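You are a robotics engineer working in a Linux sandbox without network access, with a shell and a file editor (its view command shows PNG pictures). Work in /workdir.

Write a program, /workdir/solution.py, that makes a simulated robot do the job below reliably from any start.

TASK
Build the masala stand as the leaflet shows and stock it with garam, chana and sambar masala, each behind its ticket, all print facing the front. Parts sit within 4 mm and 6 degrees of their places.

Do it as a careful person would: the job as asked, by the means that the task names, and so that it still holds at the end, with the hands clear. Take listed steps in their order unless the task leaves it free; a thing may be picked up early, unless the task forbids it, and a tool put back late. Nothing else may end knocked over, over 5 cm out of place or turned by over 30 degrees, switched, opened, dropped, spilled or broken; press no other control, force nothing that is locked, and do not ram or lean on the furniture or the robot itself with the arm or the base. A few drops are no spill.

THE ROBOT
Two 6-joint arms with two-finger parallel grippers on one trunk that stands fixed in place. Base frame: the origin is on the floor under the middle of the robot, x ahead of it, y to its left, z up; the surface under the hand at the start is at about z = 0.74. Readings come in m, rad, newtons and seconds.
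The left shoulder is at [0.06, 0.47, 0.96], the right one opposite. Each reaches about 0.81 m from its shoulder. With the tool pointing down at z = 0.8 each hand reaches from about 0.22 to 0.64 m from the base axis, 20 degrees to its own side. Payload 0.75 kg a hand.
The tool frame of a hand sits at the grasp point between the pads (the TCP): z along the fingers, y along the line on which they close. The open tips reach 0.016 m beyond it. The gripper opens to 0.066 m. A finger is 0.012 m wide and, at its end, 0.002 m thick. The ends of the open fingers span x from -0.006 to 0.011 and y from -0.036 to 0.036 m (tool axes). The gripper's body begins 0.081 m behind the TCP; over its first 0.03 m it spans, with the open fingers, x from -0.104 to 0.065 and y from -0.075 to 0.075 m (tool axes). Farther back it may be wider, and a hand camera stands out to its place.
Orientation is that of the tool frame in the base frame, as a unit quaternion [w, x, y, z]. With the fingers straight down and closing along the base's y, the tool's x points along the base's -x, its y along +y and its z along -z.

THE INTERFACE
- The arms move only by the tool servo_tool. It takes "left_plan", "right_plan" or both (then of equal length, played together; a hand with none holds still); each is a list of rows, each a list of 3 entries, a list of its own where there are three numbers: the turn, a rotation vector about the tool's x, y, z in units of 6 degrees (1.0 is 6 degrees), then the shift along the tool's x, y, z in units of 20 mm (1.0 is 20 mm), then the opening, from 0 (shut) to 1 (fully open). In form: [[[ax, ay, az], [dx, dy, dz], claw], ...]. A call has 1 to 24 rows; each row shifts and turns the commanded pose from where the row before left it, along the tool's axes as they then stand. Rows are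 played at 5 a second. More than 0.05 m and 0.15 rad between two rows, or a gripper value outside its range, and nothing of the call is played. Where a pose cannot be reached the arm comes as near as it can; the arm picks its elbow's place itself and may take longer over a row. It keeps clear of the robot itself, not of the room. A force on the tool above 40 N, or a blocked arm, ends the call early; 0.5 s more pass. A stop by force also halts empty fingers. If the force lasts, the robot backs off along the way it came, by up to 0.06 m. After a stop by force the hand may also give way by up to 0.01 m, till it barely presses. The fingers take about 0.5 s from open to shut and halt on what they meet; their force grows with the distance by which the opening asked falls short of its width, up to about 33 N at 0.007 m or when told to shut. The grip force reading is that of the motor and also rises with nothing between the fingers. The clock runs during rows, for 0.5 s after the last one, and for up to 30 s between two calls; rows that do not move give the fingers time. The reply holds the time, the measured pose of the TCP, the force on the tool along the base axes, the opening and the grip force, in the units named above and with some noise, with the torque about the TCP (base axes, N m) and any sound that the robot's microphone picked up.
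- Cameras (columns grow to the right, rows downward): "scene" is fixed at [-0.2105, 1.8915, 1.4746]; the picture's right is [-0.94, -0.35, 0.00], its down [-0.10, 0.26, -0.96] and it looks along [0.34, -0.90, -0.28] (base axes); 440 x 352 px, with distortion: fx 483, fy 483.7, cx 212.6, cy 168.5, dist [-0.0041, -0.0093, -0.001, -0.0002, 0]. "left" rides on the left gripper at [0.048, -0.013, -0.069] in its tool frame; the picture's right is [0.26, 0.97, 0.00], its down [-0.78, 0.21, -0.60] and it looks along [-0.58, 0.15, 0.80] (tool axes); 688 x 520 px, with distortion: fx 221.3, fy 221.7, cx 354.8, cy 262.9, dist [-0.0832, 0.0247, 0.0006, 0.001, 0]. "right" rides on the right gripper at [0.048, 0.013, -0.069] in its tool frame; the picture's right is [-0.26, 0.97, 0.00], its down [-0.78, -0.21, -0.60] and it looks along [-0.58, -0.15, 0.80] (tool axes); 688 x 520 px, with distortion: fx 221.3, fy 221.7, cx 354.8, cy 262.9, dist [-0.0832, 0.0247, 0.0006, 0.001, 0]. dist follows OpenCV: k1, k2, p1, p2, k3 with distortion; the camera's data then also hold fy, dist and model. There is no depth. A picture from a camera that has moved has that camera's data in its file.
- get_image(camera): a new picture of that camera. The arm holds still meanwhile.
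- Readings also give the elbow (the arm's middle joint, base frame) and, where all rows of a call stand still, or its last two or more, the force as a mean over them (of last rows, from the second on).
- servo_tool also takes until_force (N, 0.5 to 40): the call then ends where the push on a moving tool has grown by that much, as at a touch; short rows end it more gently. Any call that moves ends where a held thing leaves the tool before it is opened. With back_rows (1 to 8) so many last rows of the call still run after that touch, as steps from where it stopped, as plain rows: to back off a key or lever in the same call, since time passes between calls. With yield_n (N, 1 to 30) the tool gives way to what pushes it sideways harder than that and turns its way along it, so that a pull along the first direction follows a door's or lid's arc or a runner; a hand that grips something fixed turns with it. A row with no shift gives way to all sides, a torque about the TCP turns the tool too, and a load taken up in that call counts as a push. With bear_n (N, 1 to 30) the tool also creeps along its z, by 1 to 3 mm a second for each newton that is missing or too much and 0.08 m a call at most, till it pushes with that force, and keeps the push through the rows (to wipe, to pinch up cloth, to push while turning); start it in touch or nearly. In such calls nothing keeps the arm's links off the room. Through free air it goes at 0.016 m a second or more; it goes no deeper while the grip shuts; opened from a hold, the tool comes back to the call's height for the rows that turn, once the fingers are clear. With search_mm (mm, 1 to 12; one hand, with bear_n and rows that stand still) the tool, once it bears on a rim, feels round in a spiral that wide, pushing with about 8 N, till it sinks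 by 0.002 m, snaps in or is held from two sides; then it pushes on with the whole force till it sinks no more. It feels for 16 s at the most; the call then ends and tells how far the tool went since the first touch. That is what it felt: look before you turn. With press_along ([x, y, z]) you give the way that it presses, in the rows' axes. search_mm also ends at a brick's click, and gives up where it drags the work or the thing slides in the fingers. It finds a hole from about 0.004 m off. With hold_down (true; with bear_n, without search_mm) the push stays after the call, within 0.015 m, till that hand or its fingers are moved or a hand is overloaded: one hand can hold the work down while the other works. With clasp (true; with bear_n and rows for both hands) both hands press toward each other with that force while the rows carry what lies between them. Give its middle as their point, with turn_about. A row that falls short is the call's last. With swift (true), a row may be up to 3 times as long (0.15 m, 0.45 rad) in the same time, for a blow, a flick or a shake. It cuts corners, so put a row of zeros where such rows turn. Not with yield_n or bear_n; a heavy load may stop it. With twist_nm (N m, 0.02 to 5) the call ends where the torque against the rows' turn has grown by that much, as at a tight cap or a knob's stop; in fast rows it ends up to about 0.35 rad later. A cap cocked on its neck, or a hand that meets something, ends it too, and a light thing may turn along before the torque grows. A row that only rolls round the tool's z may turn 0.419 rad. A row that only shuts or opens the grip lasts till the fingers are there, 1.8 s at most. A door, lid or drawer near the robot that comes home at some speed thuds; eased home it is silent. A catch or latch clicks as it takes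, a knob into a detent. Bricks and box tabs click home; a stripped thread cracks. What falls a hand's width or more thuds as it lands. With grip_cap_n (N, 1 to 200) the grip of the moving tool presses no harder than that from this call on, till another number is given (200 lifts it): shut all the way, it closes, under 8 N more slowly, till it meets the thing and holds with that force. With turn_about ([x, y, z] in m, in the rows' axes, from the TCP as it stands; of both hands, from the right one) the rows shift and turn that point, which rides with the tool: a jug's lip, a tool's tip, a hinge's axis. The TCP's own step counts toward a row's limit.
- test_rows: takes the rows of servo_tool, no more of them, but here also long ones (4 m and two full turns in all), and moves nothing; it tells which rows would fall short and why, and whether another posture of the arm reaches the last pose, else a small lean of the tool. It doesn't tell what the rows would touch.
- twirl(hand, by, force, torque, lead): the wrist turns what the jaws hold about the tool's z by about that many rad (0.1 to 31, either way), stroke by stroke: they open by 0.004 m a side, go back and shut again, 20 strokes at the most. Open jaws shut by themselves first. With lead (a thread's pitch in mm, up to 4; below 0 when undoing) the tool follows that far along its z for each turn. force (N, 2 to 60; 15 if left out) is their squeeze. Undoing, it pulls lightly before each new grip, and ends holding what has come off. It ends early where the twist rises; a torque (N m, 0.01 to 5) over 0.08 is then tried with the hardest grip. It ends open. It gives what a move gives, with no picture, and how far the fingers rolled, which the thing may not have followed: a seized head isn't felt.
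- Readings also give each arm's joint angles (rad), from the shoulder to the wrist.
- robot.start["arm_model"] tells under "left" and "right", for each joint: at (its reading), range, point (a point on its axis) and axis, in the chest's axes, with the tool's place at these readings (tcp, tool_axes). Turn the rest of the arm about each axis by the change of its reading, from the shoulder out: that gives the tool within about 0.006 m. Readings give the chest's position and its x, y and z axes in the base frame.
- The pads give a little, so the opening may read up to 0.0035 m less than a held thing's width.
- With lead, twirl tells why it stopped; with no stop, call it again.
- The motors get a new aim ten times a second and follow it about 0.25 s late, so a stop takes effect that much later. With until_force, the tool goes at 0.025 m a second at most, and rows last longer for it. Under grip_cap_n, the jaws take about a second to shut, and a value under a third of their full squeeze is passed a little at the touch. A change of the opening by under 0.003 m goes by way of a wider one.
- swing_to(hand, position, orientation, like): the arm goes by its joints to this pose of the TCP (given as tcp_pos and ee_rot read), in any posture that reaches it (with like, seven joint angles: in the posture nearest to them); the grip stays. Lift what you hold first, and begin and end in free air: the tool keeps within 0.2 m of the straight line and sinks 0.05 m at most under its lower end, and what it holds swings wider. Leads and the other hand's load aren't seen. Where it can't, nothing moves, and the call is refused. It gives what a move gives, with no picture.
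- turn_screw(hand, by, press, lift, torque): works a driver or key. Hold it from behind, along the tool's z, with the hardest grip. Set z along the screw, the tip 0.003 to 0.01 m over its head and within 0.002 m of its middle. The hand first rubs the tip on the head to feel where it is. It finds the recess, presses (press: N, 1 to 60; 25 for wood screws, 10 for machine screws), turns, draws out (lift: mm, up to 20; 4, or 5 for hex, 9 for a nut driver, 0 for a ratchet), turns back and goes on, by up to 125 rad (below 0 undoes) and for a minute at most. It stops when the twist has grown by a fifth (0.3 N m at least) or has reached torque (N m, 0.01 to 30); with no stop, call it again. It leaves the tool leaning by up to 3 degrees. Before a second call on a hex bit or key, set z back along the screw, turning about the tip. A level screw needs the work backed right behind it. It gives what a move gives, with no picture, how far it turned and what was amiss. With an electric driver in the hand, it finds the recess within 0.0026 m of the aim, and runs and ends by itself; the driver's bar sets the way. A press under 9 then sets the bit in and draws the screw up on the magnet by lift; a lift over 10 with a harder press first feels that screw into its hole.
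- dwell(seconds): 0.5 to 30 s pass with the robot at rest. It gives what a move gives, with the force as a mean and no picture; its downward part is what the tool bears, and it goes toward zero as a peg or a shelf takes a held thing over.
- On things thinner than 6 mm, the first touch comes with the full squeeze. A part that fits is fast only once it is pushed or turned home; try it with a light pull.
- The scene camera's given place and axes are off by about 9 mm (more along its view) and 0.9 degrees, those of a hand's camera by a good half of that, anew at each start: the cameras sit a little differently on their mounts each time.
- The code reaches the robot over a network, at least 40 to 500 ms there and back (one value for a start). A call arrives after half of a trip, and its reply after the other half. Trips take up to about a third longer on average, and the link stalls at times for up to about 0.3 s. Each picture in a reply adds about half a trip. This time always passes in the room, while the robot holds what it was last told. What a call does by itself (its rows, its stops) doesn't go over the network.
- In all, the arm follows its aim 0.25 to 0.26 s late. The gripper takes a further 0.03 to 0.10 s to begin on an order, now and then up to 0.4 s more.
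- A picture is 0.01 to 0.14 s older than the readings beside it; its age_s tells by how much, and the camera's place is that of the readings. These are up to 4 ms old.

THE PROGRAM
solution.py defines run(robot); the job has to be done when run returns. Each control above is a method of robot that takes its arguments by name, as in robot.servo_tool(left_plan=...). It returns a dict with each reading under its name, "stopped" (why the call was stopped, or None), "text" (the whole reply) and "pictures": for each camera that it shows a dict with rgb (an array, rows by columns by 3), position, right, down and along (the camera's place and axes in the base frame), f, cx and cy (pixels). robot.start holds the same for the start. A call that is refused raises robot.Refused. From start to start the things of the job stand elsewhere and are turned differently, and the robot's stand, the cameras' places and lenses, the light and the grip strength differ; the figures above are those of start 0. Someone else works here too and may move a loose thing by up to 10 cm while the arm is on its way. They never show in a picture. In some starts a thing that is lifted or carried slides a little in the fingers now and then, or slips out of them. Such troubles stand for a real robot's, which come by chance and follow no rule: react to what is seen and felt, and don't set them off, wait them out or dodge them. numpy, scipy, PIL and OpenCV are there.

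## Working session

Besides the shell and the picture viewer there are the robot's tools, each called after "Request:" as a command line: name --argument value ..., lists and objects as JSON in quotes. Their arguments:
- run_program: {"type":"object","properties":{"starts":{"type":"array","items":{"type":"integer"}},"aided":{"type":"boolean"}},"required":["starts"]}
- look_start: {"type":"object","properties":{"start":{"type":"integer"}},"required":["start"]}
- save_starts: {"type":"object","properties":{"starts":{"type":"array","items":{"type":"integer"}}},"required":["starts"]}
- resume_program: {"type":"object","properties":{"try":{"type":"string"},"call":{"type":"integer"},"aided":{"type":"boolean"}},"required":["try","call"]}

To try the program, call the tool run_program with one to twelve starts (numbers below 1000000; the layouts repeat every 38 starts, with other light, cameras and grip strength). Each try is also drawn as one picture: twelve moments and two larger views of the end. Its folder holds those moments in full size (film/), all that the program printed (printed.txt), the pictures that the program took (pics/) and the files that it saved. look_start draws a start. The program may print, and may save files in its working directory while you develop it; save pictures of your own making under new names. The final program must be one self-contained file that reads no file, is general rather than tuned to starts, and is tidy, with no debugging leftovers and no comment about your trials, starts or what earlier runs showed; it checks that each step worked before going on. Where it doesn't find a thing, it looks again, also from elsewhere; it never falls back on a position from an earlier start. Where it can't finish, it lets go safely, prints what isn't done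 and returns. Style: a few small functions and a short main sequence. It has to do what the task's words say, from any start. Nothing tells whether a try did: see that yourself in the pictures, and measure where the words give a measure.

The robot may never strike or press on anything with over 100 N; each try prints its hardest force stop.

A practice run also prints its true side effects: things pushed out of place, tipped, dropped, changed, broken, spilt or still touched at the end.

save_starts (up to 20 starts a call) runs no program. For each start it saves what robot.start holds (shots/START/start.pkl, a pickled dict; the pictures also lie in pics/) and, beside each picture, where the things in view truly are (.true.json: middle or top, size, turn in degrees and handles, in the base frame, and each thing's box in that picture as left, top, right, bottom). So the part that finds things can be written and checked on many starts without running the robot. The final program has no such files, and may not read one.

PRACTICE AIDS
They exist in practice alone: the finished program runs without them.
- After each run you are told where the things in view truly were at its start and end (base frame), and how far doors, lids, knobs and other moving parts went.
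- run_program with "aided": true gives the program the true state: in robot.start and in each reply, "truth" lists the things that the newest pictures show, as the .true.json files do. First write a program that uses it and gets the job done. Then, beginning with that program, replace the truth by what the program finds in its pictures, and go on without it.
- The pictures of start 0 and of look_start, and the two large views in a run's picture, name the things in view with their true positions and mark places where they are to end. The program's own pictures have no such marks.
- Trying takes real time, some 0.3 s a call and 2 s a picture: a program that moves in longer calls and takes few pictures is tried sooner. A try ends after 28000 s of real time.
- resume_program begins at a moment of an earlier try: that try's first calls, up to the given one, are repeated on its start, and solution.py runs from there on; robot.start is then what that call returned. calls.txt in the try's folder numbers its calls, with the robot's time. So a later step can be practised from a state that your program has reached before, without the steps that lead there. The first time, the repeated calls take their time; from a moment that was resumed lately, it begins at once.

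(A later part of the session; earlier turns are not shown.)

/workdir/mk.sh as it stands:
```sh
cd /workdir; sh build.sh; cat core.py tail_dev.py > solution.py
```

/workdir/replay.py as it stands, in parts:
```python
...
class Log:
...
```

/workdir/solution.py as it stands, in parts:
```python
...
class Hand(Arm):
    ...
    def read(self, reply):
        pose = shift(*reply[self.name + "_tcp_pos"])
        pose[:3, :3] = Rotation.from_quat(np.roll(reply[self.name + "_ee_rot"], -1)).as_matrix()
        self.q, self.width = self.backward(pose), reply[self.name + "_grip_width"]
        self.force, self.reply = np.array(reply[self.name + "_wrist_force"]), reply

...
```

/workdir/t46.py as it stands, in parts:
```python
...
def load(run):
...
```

```bash
cd /workdir && cat src/f_trace.py src/i_plan.py
```

```text
# ---------------------------------------------------------------- finding a part that has fallen

PART_COLOURS = {DIVIDER: ["wood"], POST: ["cream"], RAIL: ["cream"], SIGN: ["maroon", "chana"]}
QUARTER_TURNS = Rotation.create_group("O")


def colours_of(thing):
    return PART_COLOURS.get(thing.shape) or [KINDS[thing.name][1] if thing.name in KINDS else thing.name.split()[0]]


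def silhouette(view, things):
    mask = np.zeros(view.free.shape, np.uint8)
    for corners in (apply(inv(view.camera) @ thing.pose, piece) for thing in things for piece in thing.shape.pieces):
        if corners[:, 2].min() > 0.02:
            cv2.fillConvexPoly(mask, cv2.convexHull(view.pixels(corners).round().astype(np.int32)), 1)
    return cv2.dilate(mask, np.ones((3, 3))) > 0


def evidence(thing, view, others):
    """For each pixel, how far it speaks for the part being seen there, or below zero against it."""
    own = cv2.morphologyEx(np.max([view.coloured(colour) for colour in colours_of(thing)], 0), cv2.MORPH_CLOSE, np.ones((5, 5))) > 0
    alike = silhouette(view, [other for other in others if set(colours_of(other)) & set(colours_of(thing))])
    return np.float32(np.select([own & alike, own, silhouette(view, others), view.coloured("table") > 0], [0.1, 1, -0.3, -1], 0.2)) * view.free


def relief(things, hollows):
    """A map of the height of all that stands on the table, with hollows where these other things would be."""
    chart = np.full((len(GRID_X), len(GRID_Y)), TABLE, np.float32)
    pieces = sorted((apply(thing.pose, piece) for thing in things for piece in thing.shape.pieces), key=lambda piece: piece[:, 2].max())
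    for piece, level in [(piece, max) for piece in pieces] + [(apply(thing.pose, thing.shape.corners), min) for thing in hollows]:
        cv2.fillConvexPoly(chart, cv2.convexHull(on_chart(piece).round().astype(np.int32)), level(piece[:, 2]))
    return cv2.erode(chart, np.ones((3, 3)))


class Search:
    """Rates many poses of a convex part at once, by its colour and its edges in the pictures. Poses are given by the part's middle."""

    def __init__(self, thing, views, others):
        self.shape, self.middle = thing.shape, thing.shape.middle
        hull = ConvexHull(thing.shape.corners - self.middle)
        triangles = hull.points[hull.simplices]
        areas = np.linalg.norm(np.cross(triangles[:, 1] - triangles[:, 0], triangles[:, 2] - triangles[:, 0]), axis=1)
        chosen = np.searchsorted(areas.cumsum() / areas.sum(), (np.arange(160) + 0.5) / 160)
        self.skin = (np.random.dirichlet((1, 1, 1), len(chosen))[..., None] * triangles[chosen]).sum(1)
        points, ways = thing.shape.edges
        self.edges, self.ways = (values[::len(points) // 70] for values in (points - self.middle, ways))
        self.planes, self.skin_planes = hull.equations, hull.equations[chosen]
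        self.borders = np.abs(self.planes[:, :3] @ self.edges.T + self.planes[:, 3:]) < 0.01 * MM
        self.feet = np.r_[hull.points, self.edges]
        self.sights = [(view, evidence(thing, view, others), view.edge_distance) for view in views]
        self.ground = relief(others, thing.homes)

    def depth(self, places, turns):
        """The shift that brings the part, from each place, to rest on what is below it."""
        feet = places[:, None] + self.feet @ turns.inv().as_matrix()
        ground = sample(self.ground, on_chart(feet), cv2.INTER_NEAREST).clip(TABLE)
        return np.outer((ground - feet[..., 2]).max(1), (0, 0, 1))

    def merit(self, places, turns):
        back, covered, edged, count = np.float32(turns.inv().as_matrix()), 0, 0, 20
        for view, colour, distance in self.sights:
            axes, ray = back @ np.float32(view.camera[:3, :3]), np.float32(places - view.camera[:3, 3])
            project = lambda points: view.pixels(np.float32(points) @ axes + (ray @ np.float32(view.camera[:3, :3]))[:, None])
            eye = np.c_[-(back @ ray[..., None])[..., 0], np.ones(len(ray))] / np.linalg.norm(ray, axis=1, keepdims=True)
            covered += ((eye @ self.skin_planes.T).clip(0) * sample(colour, project(self.skin))).mean(1)
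            pixels = project(self.edges)
            along = project(self.edges + 0.002 * self.ways) - pixels
            way = np.round(np.arctan2(along[..., 1], along[..., 0]) / np.pi * 8).astype(int) % 8
            u, v = np.moveaxis(pixels.round().astype(int).clip(0, np.subtract(colour.shape[::-1], 1)), -1, 0)
            weight = ((eye @ self.planes.T > 0) @ self.borders) * view.free[v, u] * np.linalg.norm(along, axis=2)
            edged += (weight * (1 - np.minimum(distance[way, v, u] / 12, 1))).sum(1)
            count += weight.sum(1)
        return 4 * covered / len(self.sights) + edged / count

    def likeliest(self, poses, count=8):
        """The best poses, no two alike, that many random tries climb to from about these ones."""
        starts = np.array(poses)[np.random.randint(len(poses), size=12000)] @ shift(*self.middle)
        size = np.random.rand(len(starts), 1) ** 0.7
        places = starts[:, :3, 3] + 0.16 * size ** 2 * np.random.uniform(-1, 1, (len(starts), 3))
        turns = Rotation.from_rotvec(size * np.random.randn(len(starts), 3) * (0, 0, 0.8)) * Rotation.from_matrix(starts[:, :3, :3])
        yaws = Rotation.from_rotvec(np.outer(np.random.rand(len(starts) // 2), (0, 0, 7)))
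        turns[::2] = yaws * QUARTER_TURNS[np.random.randint(24, size=len(yaws))]
        places += self.depth(places, turns)
        merits, levers = self.merit(places, turns), np.sqrt((self.skin ** 2).sum(1).mean() - (self.skin ** 2).mean(0)) * 2
        for k, size in enumerate(np.geomspace(0.02, 0.001, 240)):
            keep = np.argsort(-merits)[:int(400 * 0.5 ** (k / 80))]
            places, turns, merits = places[keep], turns[keep], merits[keep]
            steps = size * np.random.randn(2, len(keep), 3) * (np.random.rand(2, len(keep), 3) < 0.4)
            new_places, new_turns = places + turns.apply(steps[0]), turns * Rotation.from_rotvec(steps[1] / levers)
            new_places += self.depth(new_places, new_turns)
            better = np.flatnonzero((new_merits := self.merit(new_places, new_turns)) > merits)
            places[better], merits[better], turns[better] = new_places[better], new_merits[better], new_turns[better]
        kept = []
        for k in np.argsort(-merits):
            pose = from_vector(np.r_[places[k], turns[k].as_rotvec()]) @ shift(*-self.middle)
            if len(kept) < count and all(mismatch(self.shape, pose, other) > 0.005 for _, other in kept):
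                kept.append((merits[k], pose))
        return kept


def mismatch(shape, one, other):
    """How far the corners of a shape at one pose lie from those at another."""
    return cdist(apply(one, shape.corners), apply(other, shape.corners)).min(1).max()


def orient(thing, views, scene, last):
    """Of the ways round in which a part fills the same space, takes the one that its print and its last pose speak for."""
    middle, trials = shift(*thing.shape.middle), []
    for pose in thing.pose @ middle @ np.array([np.eye(4)] + [turn(k, np.pi) for k in range(3) if thing.shape is not DIVIDER]) @ inv(middle):
        thing.local = pose
        printed = np.clip(facing(thing, views, scene), -1, 1) if thing.shape in PRINTS else 0
        trials.append((pose, FIXED, (pose[:3, :3] * last[:3, :3]).sum() / 4 + printed / 2))
    return best_fit(thing, views, scene, trials)


def trace(thing, views, scene):
    """Finds a part that has fallen, however it lies, and what it rests on."""
    last, others = thing.pose, [other for other in scene if other is not thing]
    search = Search(thing, views, others)
    thing.put(last, None)
    best_fit(thing, views, scene, [(pose, LOOSE, merit) for merit, pose in search.likeliest([last] + [home.pose for home in thing.homes])])
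    homes = [home.pose for home in thing.homes if mismatch(thing.shape, home.pose, thing.pose) < 0.012]
    best_fit(thing, views, scene, [(thing.pose, FIXED, 0)] + [(pose, IN_RACK, 0.15) for pose in homes])
    if orient(thing, views, scene, last) < 0.45:
        thing.local = last
        return False
    sunk = search.depth(apply(thing.pose, thing.shape.middle)[None], Rotation.from_matrix(thing.pose[None, :3, :3]))[0, 2]
    thing.local = shift(z=sunk * (-0.003 < sunk < 0.007)) @ thing.pose
    touched = sorted(Obstacles(others).near([(thing.shape, thing.pose)], 0.005), key=lambda contact: contact[1])
    if touched and bounds(thing.shape, thing.pose)[0][2] > TABLE + 0.003:
        thing.put(thing.pose, touched[0][0].lowest)
    elif thing.pose[2, 2] > 0.995:
        thing.local = planar(*place_of(thing.pose))
    return True


# ---------------------------------------------------------------- choosing grasps

PAD = shift(0.003, 0, 0.010)
BACK_OFF = shift(z=-0.05)
# Where on its broad face a part may be pinched (x and z in mm), and what speaks against that point.
PINCHES = {BOX: [(0, 95, 0), (-22, 95, 0.2), (22, 95, 0.2), (-25, 60, 0.6), (25, 60, 0.6), (-22, 15, 1), (22, 15, 1), (0, 102, 1)],
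           DIVIDER: [(62, 97, 0.1), (35, 86, 0), (5, 75, 0.6), (-35, 60, 1.2), (70, 50, 1.5), (-70, 30, 2), (0, 15, 1)],
           TICKET: [(0, 32, 0), (-16, 32, 0.6), (16, 32, 0.6), (-19, 12, 1), (19, 12, 1)],
           POST: [(0, 172, 0), (0, 140, 0.3), (0, 90, 0.8), (-3, 110, 1.5), (3, 110, 1.5)],
           RAIL: [(0, 16, 0), (-20, 16, 0.8), (20, 16, 0.8), (-45, 16, 2.5), (45, 16, 2.5), (0, 6, 1), (0, 21, 3)],
           SIGN: [(0, 54, 0), (-20, 54, 1), (20, 54, 1), (0, 16, 1)]}
# Where a part that lies on a broad face may be pinched by its edges (x and z in mm), and whether across its height.
EDGE_PINCHES = {TICKET: [(0, 14, 0), (0, 28, 0), (-16, 21, 1), (16, 21, 1)], RAIL: [(-45, 10, 1), (45, 10, 1), (-20, 10, 1), (20, 10, 1)]}
TILTS = (0, 10, 20, 28, 35, 40, 45, 52, 60, 75, 90, 110, 135, 160)
# How far the fingers open beyond a part, how much of that has to be free (mm), and what speaks against so little.
OPENINGS = ((24, 24, 0), (12, 12, 0.3), (10, 0, 5))
MEETINGS = np.array([planar(x, y, yaw * DEG, z) @ turn(1, lean * DEG) for x in (0.28, 0.38) for y in (-0.12, 0, 0.12)
                     for z in (1.08, 1.16) for yaw in range(0, 360, 30) for lean in (0, -30, 30)])
LEAN_COST = 2 * np.abs(MEETINGS[:, 2, 0])
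HANDOVER_COST, BLOCKER_COST = 3, 8

Access = collections.namedtuple("Access", "cost opening blockers")
Plan = collections.namedtuple("Plan", "cost thing source chain target tools blockers")
Swing = collections.namedtuple("Swing", "cost thing hand grasp way tools blockers")


def cheapest(options):
    return min(options, key=lambda option: option[0])


def pinch(x, z, tilt, flip):
    """The tool's pose on a part, with the pads at this point of its broad face."""
    return shift(x * MM, 0, z * MM) @ turn(1, (180 - tilt) * DEG) @ turn(2, flip * np.pi) @ inv(PAD)


@functools.cache
def grasps_on(shape):
    """All tool poses at which the hand can hold a part, and what speaks against each."""
    part, found = Obstacles([Thing("part", shape, np.eye(4))]), []
    tilts = {sign * tilt for tilt in TILTS for sign in (1, -1)}
    for (x, z, cost), tilt, flip, quarter in itertools.product(PINCHES[shape], sorted(tilts), (0, 1), range(1 + (shape is POST))):
        pose = turn(2, quarter * np.pi / 2) @ pinch(x, z, tilt, flip)
        inside = shape.gaps(apply(pose @ PAD, [(0, 0.8 * shape.high[1], -0.03)])).min() < 0
        if part.clear([(hand_shape(round(span(shape, pose) / MM) + 24), pose)], 0.006):
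            found.append((pose, cost + abs(tilt) / 90 + inside))
    for (x, z, across), side, flip, tilt in itertools.product(EDGE_PINCHES.get(shape, []), (1, -1), (0, 2), (0, -18, 18, -32, 32)):
        tips = shift(x * MM, side * (0.006 - shape.high[1]), z * MM) @ turn(0, side * np.pi / 2) @ turn(2, (1 + across + flip) * np.pi / 2)
        found.append((tips @ turn(1, tilt * DEG) @ shift(-0.003, 0, -0.016 - 0.004 * abs(np.tan(tilt * DEG))), 4 + abs(tilt) / 20))
    return tuple(map(np.array, zip(*found)))


class Station:
    """A pose at which a part is taken up or set down. It is reached from rise above, and the part is let go at drop."""

    def __init__(self, room, thing, pose, rise=0.04, drop=0, cost=0):
        self.shape, self.pose, self.rise, self.drop, self.cost = thing.shape, pose, rise, drop, cost
        self.obstacles = Obstacles(room.fixtures + [other for other in room.things if other is not thing])

    def strain(self, hand, grasps, spare=1.0):
        tools = self.pose @ grasps
        return hand.strain_along([tools @ BACK_OFF, tools, shift(z=self.rise) @ tools], spare) + self.cost

    def access(self, hand, grasp, loose=(), least=0.003):
        """How wide the fingers can open here, and which of the loose parts would first have to be stood aside."""
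        tool, width = shift(z=1.3 * self.drop) @ self.pose @ grasp, span(self.shape, grasp)
        best = Access(np.inf, width + 0.01, [])
        for spare, free, cost in OPENINGS[1:] if self.drop else OPENINGS:
            if cost < best.cost:
                blockers = list(dict(self.obstacles.near(hand.solids_at([tool, tool @ BACK_OFF], width + free * MM), least)))
                if all(thing in loose for thing in blockers):
                    best = cheapest([best, Access(cost + BLOCKER_COST * len(blockers), width + spare * MM, blockers)])
        return best


def meeting(room, thing, holds):
    """The best pose in the air at which both hands can have the part in these grasps, or None."""
    middle = shift(*-np.mean([(grasp @ PAD)[:3, 3] for grasp in holds.values()], 0))
    poses = MEETINGS @ middle
    costs = LEAN_COST + sum(hand.strain_along([poses @ grasp, poses @ grasp @ BACK_OFF]) for hand, grasp in holds.items())
    around = Obstacles(room.fixtures + [other for other in room.things if other is not thing])
    for k in np.argsort(costs)[:min(12, np.isfinite(costs).sum())]:
        left, right = (hand.solids_at([poses[k] @ holds[hand]], span(thing.shape, holds[hand]) + 0.024) for hand in room.hands)
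        if not Obstacles([Thing("hand", *solid) for solid in left]).clear(right, 0.007):
            return None
        if around.clear([*left, *right, (thing.shape, poses[k])], 0.04):
            return poses[k]


def handover_costs(room, shape, grasps):
    """For each grasp of the left hand and each of the right one, what it costs to pass the part between them."""
    if grasps.tobytes() not in room.passes:
        poses = MEETINGS[:, None] @ np.array([shift(*-pad) for pad in (grasps @ PAD)[:, :3, 3]]) @ grasps
        left, right = (np.float32(hand.strain(poses, 1.5) + LEAN_COST[:, None] / 2) for hand in room.hands)
        costs = np.array([(row[:, None] + right).min(0) for row in left.T]) + HANDOVER_COST
        pads = np.swapaxes([apply(grasp, both_fingers(PAD[:3, 3], span(shape, grasp))) for grasp in grasps], 0, 1)
        tips = np.min([cdist(one, other) for one in pads for other in pads], 0)
        backs = cdist(*[(grasps @ shift(z=-0.09))[:, :3, 3]] * 2)
        room.passes[grasps.tobytes()] = np.float32(np.where((tips > 0.025) & (backs > 0.125), costs + 0.2 / (backs + 0.01), np.inf))
    return room.passes[grasps.tobytes()]


def cheapest_chain(starts, passes, ends):
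    """The best sequence of (hand, grasp) with up to three handovers, and its cost."""
    values = [ends]
    for _ in range(3):
        values.append(np.array([(passes + values[-1][1]).min(1), (passes.T + values[-1][0]).min(1)]))
    totals = starts + values
    count, side, k = np.unravel_index(totals.argmin(), totals.shape)
    chain = [(side, k)]
    for value in values[:count][::-1]:
        side, k = 1 - side, ((passes.T if side else passes)[k] + value[1 - side]).argmin()
        chain.append((side, k))
    return totals.min(), chain


def plan(room, thing, targets, loose=()):
    """The cheapest chain of hands and grasps that takes a part from where it is to one of the target stations."""
    grasps, own = grasps_on(thing.shape)
    held = np.zeros(len(grasps), bool)
    if thing.carrier in room.hands:
        grasps, own, held = np.r_[grasps, [thing.grasp]], np.r_[own, 0], np.r_[held, True]
        source, starts = None, np.array([np.where(held & (thing.carrier is hand), 0, np.inf) for hand in room.hands])
    else:
        source = Station(room, thing, thing.pose)
        starts = np.array([source.strain(hand, grasps) + own / 2 for hand in room.hands])
    ends = np.array([[target.strain(hand, grasps, np.where(held, 0.4, 1)[:, None]) + own for hand in room.hands] for target in targets])
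    passes, known = handover_costs(room, thing.shape, grasps) + np.float32(own[:, None] + own) / 2, {}
    while True:
        cost, chain = cheapest_chain(starts, passes, ends.min(0))
        if np.isinf(cost):
            return Plan(cost, thing, None, [], None, [], [])
        best = ends[:, chain[-1][0], chain[-1][1]].argmin()
        stops = [(source, *chain[0], starts)] * bool(source) + [(targets[best], *chain[-1], ends[best])]
        pairs = [dict(pair) for pair in zip(chain, chain[1:])]
        if fresh := [stop for stop in stops if stop[:3] not in known]:
            station, side, k, costs = fresh[0]
            no_choice = held[k] or station is source and thing.carrier is room.base
            known[station, side, k] = station.access(room.hands[side], grasps[k], loose, 0.001 if no_choice else 0.003)
            costs[side, k] += known[station, side, k].cost
        elif bad := next((pair for pair in pairs if meeting(room, thing, {room.hands[i]: grasps[pair[i]] for i in pair}) is None), None):
            passes[bad[0], bad[1]] = np.inf
        else:
            return Plan(cost, thing, source, [(room.hands[side], grasps[k]) for side, k in chain], targets[best],
                        [station.pose @ grasps[k] for station, _, k, _ in stops], sum((known[stop[:3]].blockers for stop in stops), []))


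@functools.cache
def swings():
    """Ways to get the open fingers slantwise around one end of a box and swing it round or draw it in: cost, grasp, and the box's way."""
    found = []
    for slant, end, side in itertools.product((15, 25, 33, 40, 46), (0, np.pi), (1, -1)):
        hook, angle, full = 12 - slant / 8, -side * slant * DEG, max(slant, 28)
        width = 2 * BOX.high[1] / np.cos(angle) + hook * MM * abs(np.tan(angle))
        corner = turn(2, end) @ shift(BOX.high[0], side * BOX.high[1]) @ turn(2, angle) @ shift(y=-side * width / 2)
        for cost, pivot, degrees, draw in ((0, -40, full, 20), (0.5, -40, full, 0), (1, 0, full, 0), (2, -40, 15, 60), (3, -40, 18, 15)):
            middle, move = turn(2, end) @ shift(pivot * MM), corner[:3, 0] * draw * MM
            way = [shift(*move * part) @ middle @ turn(2, -side * degrees * DEG * part) @ inv(middle) for part in np.linspace(0, 1, 5)]
            found += [(cost + slant / 8 + z / 100, corner @ pinch(6 - hook, z, -tilt, flip), np.array(way))
                      for z, tilt, flip in itertools.product((55, 75, 95, 103), (40, 50, 56, 62, 70, 80), (0, 1))]
    return found


def plan_swing(room, box, loose=()):
    """The best swing for a box that stands too far off for a square grasp."""
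    options, best = [], Swing(np.inf, box, None, None, None, [], [])
    for (cost, grasp, way), hand in itertools.product(swings(), room.hands):
        tools = box.pose @ np.array([grasp @ BACK_OFF, *(way @ grasp), way[-1] @ grasp @ BACK_OFF])
        options.append(Swing(cost + hand.strain_along(tools, 0.3), box, hand, grasp, way, tools, []))
    around = Obstacles(room.fixtures + [other for other in room.things if other is not box])
    for option in sorted(options, key=lambda option: option.cost):
        if option.cost < best.cost and Obstacles([box]).clear(option.hand.solids_at(option.tools[:2], FULL_WIDTH), 0.0005):
            solids = option.hand.solids_at(option.tools, FULL_WIDTH) + [(BOX, shift(z=0.01) @ pose) for pose in box.pose @ option.way[1:]]
            blockers = list(dict(around.near(solids, 0.003)))
            if all(thing in loose for thing in blockers):
                best = cheapest([best, option._replace(cost=option.cost + BLOCKER_COST * len(blockers), blockers=blockers)])
    return best
```

```bash
cd /workdir && awk '$1>=120 && $1<=172' runs/035_start219/printed.txt | cut -c1-170 | head -60; grep -H '!!' runs/03[235]_*/printed.txt | grep -v "held thing" | cut -c1-220 | head
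```

```text
120 o12 l d1/4 base:0.94/245
120 pulled -6.8 10.5 0.0 | 0.0 0.0 -0.3 l:w14.0 F14,-1,-1
122 o13 l d1/5 base:0.94/243
122 pulled -5.4 8.1 -0.0 | 0.0 -0.0 1.3 l:w14.0 F13,1,-1
124 o14 l d3/4 base:0.95/246
124 pulled -3.0 6.4 -0.0 | 0.0 -0.0 2.2 l:w14.0 F16,-1,-0
126 o15 l d3/5 base:0.92/245
126 pulled -4.4 3.7 0.0 | 0.0 -0.0 2.2 l:w14.0 F13,-1,-4
128 o16 l d3/4 base:0.92/246
128 pulled -3.9 2.6 0.0 | 0.0 -0.0 2.6 l:w14.0 F14,1,-5
130 o17 l d3/4 base:0.95/250
130 pulled -3.6 4.2 0.0 | 0.0 -0.0 2.8 l:w14.0 F13,3,-0
132 o18 l d2/4 base:0.94/251
132 pulled -2.6 3.8 0.0 | 0.0 -0.0 2.9 l:w14.0 F16,0,-3
134 o19 l d2/4 base:0.96/250
134 pulled -2.9 1.4 0.0 | 0.0 -0.0 2.8 l:w14.0 F14,1,-3
136 o20 l d2/4 base:0.95/255
136 pulled -2.7 1.7 0.0 | 0.0 -0.0 2.6 l:w14.0 F16,1,-2
138 o21 l d2/3 base:0.95/256
138 pulled -1.8 1.8 0.0 | 0.0 0.0 2.8 l:w13.9 F15,2,1
140 o22 l d2/4 base:0.96/261
140 pulled -2.0 1.3 -0.0 | 0.0 -0.0 2.6 l:w13.9 F15,1,-0
142 o23 l d2/3 base:0.97/257
142 pulled -1.5 1.0 -0.0 | 0.0 -0.0 2.6 l:w13.9 F15,5,10
171 relocated base True on None tilt 0 -2.4 -0.3 0.0 | 0.0 0.0 0.1 
171 stretch 0.556
171 ==== divider [46.  2.] t=556 cpu=49
171 plan 1.0 divider r (35,86,28,camdn)
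runs/032_start180/printed.txt:261 !! stopped in row 6 (right hand): the force on the tool passed its limit at 41 N (the readings are from after the stop); the commanded pose is now the measured one []
runs/032_start180/printed.txt:303 !! stopped in row 6 (right hand): the force on the tool passed its limit at 40 N (the readings are from after the stop); the commanded pose is now the measured one []
runs/032_start180/printed.txt:345 !! stopped in row 5 (right hand): the force on the tool passed its limit at 42 N (the readings are from after the stop); the commanded pose is now the measured one []
runs/032_start180/printed.txt:388 !! stopped in row 5 (right hand): the force on the tool passed its limit at 40 N (the readings are from after the stop); the commanded pose is now the measured one []
runs/035_start219/printed.txt:116 !! stopped in row 1 (left hand): the force on the tool passed its limit at 40 N (the readings are from after the stop); the commanded pose is now the measured one []
```

```bash
cd /workdir && sed -n 105,140p runs/035_start219/printed.txt | cut -c1-170; grep -n "force on the tool" runs/035_start219/printed.txt | cut -c1-60; grep -n "pull " runs/035_start219/printed.txt; sed -n 108,120p runs/035_start219/calls.txt | cut -c1-160
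```

```text
228 place base 0.96 0.4 -0.3 0.0 | 0.0 -0.0 -0.0 r:w4.9 F0,1,1
228 above -0.5 -1.3 96.5 | -0.8 -0.8 0.1 r:w4.9 F0,1,1
228 facing 0.0
232 o36 l d1/5 r d0/1 base:0.96/553 divi*:0.77/188
232 hover -1.6 -1.6 76.1 | -0.5 0.7 -0.1 r:w4.9 F-0,0,2
233 down -1.4 -1.0 67.4 | -0.1 -0.2 0.2 b 0.0 0.0 0.0  r:w5.0 F-1,1,10
235 o37 l d1/6 r d1/0 base:0.97/542 divi*:0.72/184
235 stuck -1.8 -2.8 68.8 | -0.6 -0.4 0.3 r:w5.0 F-1,1,10
236 sweep -3.1 0.2 63.0 | 0.0 0.2 0.0 b 0.3 -0.0 0.0  r:w4.9 F4,4,-0
237 down -2.4 1.1 59.1 | 0.4 -0.2 0.2 b 0.3 -0.0 0.0  r:w4.9 F3,3,-1
238 down 0.3 0.7 48.8 | 0.5 -0.2 0.3 b 0.3 0.0 2.1  r:w4.9 F0,2,2
239 down 1.0 0.9 39.8 | 0.5 -0.3 -0.1 b 0.3 0.0 1.9  r:w4.9 F0,2,2
240 down 1.0 0.9 30.6 | 0.5 -0.3 -0.1 b 0.3 0.0 1.9  r:w4.9 F-0,1,2
241 down 0.5 1.0 20.8 | 0.3 -0.2 -0.1 b 0.3 0.0 1.9  r:w4.9 F0,0,1
242 down 0.6 1.2 10.6 | 0.4 -0.1 0.2 b 0.3 0.0 1.9  r:w4.9 F1,1,2
243 down 0.9 1.2 1.5 | 0.5 -0.2 0.0 b 0.3 0.1 1.8  r:w4.9 F1,2,2
245 o38 l d1/5 r d1/1 base:0.95/481 divi*:0.90/130
245 there -0.2 0.2 -0.3 | 0.7 -0.2 0.1 r:w4.9 F1,2,2
249 o39 l d1/5 r d1/0 base:0.96/562
249 left 0.85 -0.3 0.5 -0.0 | -0.0 0.0 0.0 
249 sits -0.3 0.5 -0.0 | -0.0 0.0 0.0 
249 ==== divider [-46.   2.] t=739 cpu=59
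249 plan 2.5 divider r (35,86,52,camup)
256 o40 r d1/3 
256 place divider 0.93 -0.7 -0.6 -0.0 | 0.0 0.1 -0.2 
260 o41 r d1/4 
260 place divider 0.88 0.9 0.5 0.0 | 0.0 0.2 -0.0 
261 at grasp -0.2 0.2 -0.0 | 0.0 0.1 0.1 
264 o42 r d1/2 divi*:0.89/105
264 rack 0.01 24
264 plan 0.6 divider r (34,86,52,camup)
266 witness 2.42
270 o43 l d1/3 r d1/4 base:0.90/572 divi*:0.84/186
270 place base 0.90 0.0 0.1 0.0 | 0.0 -0.0 -0.0 r:w4.8 F-2,-8,-0
270 above -2.7 -2.4 95.6 | -0.6 -1.0 0.2 r:w4.8 F-2,-8,-0
270 facing 0.0
30:116 !! stopped in row 1 (left hand): the force on the too
3: 65 pull left (-22, -83, 30, 14, 0) to [0.379, 0.046, -1.447] 0.550 ['sign', 'rail']
108 255.6 s servo_tool
109 261.0 s servo_tool
110 266.4 s servo_tool
111 267.8 s servo_tool
112 267.9 s get_image
113 269.9 s servo_tool
114 270.0 s get_image
115 272.1 s servo_tool
116 273.0 s servo_tool
117 274.6 s servo_tool
118 274.6 s get_image
119 277.2 s servo_tool
120 277.2 s get_image
```

```bash
cd /workdir && sed -n 22,34p runs/035_start219/printed.txt | cut -c1-170; python - <<'E'
from replay import *
log=Log('035_start219')
for n in (113,115,116,117,119):
    k,a,r=log.L[n];print(n,len(a['left_plan']),a.get('grip_cap_n'),r['left_wrist_force'],r['left_tcp_pos'],r['left_grip_width'],r['left_grasp_force'])
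import glob
for f in sorted(glob.glob('runs/03[235]_*/calls.pkl')):
    L=pickle.load(open(f,'rb'))
    F=[(round(np.linalg.norm(r[h+'_wrist_force'])),i) for i,(k,a,r) in enumerate(L) if k=='servo_tool' for h in('left','right')]
    print(f[5:17],sorted(F)[::-1][:4])
E
```

```text
102 o7 r d1/9 rail*:0.97/205
104 down -1.7 -1.5 0.8 | -0.2 0.2 -0.1 r:w22.9 F-8,0,10
107 o8 r d1/5 
107 set -0.6 -0.7 0.0 | 0.0 -0.0 0.0 
112 o9 l d1/4 base:0.97/361
112 place base 0.97 -0.1 -0.4 -0.0 | 0.0 -0.0 -0.1 
114 o10 l d1/7 base:0.94/331
114 place base 0.94 0.1 -0.0 -0.0 | 0.0 -0.0 -0.0 
116 !! stopped in row 1 (left hand): the force on the tool passed its limit at 40 N (the readings are from after the stop); the commanded pose is now the measured one []
118 o11 l d1/4 base:0.95/242
118 pulled -3.1 11.4 -0.0 | 0.0 -0.0 -0.8 l:w14.0 F16,-7,0
120 o12 l d1/4 base:0.94/245
120 pulled -6.8 10.5 0.0 | 0.0 0.0 -0.3 l:w14.0 F14,-1,-1
113 5 None [0.7, -0.9, 2.1] [0.4836, 0.1011, 0.7904] 0.0337 0.1
115 6 None [-4.9, 5.0, 8.9] [0.4841, 0.1007, 0.7792] 0.0334 0.0
116 3 200 [-0.4, 0.7, -0.2] [0.4842, 0.1002, 0.7792] 0.0153 6.2
117 5 None [16.2, -7.4, 0.0] [0.4804, 0.1021, 0.7791] 0.014 32.9
119 8 None [13.8, -1.4, -0.8] [0.4624, 0.1022, 0.779] 0.014 32.9
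032_start156 [(21, 456), (17, 137), (17, 125), (16, 135)]
032_start157 [(11, 425), (11, 237), (11, 147), (10, 446)]
032_start161 [(22, 80), (20, 130), (18, 150), (18, 132)]
032_start163 [(21, 158), (21, 156), (21, 154), (18, 174)]
032_start166 [(21, 119), (20, 256), (20, 129), (20, 121)]
032_start169 [(27, 205), (26, 203), (21, 201), (20, 117)]
032_start174 [(21, 119), (20, 125), (20, 123), (20, 121)]
032_start177 [(27, 382), (24, 387), (21, 369), (20, 386)]
032_start180 [(35, 259), (34, 343), (30, 257), (28, 301)]
032_start185 [(20, 136), (19, 118), (19, 116), (18, 191)]
033_start190 [(22, 133), (20, 131), (19, 135), (18, 137)]
033_start196 [(21, 114), (20, 118), (20, 116), (18, 124)]
033_start200 [(18, 354), (18, 190), (18, 170), (18, 108)]
033_start202 [(18, 123), (18, 117), (17, 133), (17, 115)]
035_start205 [(19, 118), (19, 112), (19, 110), (18, 116)]
035_start206 [(20, 113), (18, 131), (18, 129), (18, 121)]
035_start208 [(20, 112), (19, 209), (19, 122), (18, 114)]
035_start211 [(20, 126), (19, 112), (19, 110), (18, 128)]
035_start213 [(18, 173), (18, 157), (17, 171), (17, 167)]
035_start214 [(19, 114), (17, 126), (17, 124), (17, 112)]
035_start216 [(24, 433), (20, 427), (19, 140), (19, 128)]
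035_start217 [(18, 190), (18, 188), (18, 180), (18, 178)]
035_start219 [(18, 141), (18, 117), (16, 135), (16, 131)]
035_start226 [(19, 109), (17, 121), (17, 107), (16, 129)]
```

```bash
cd /workdir && sh mk.sh && rm -rf src_036 && cp -r src src_036 && python -c "import ast;ast.parse(open('solution.py').read())" && OMP_NUM_THREADS=1 timeout 200 python t31.py 1 2>&1 | tail -3 | cut -c1-200; df -h . | tail -1; free -m | head -2
```

```text
1 0.721 l r 0.575 |D r r r rl |R r |S r w0.28 r w0.41 r w0.56 l l l l l l w0.86 lrl(12.8) l rl |P r rl w0.36 |S l 31s
/dev/vda        252G   11G   71G  14% /
               total        used        free      shared  buff/cache   available
Mem:            3984         386        3201          13         668        3598
```

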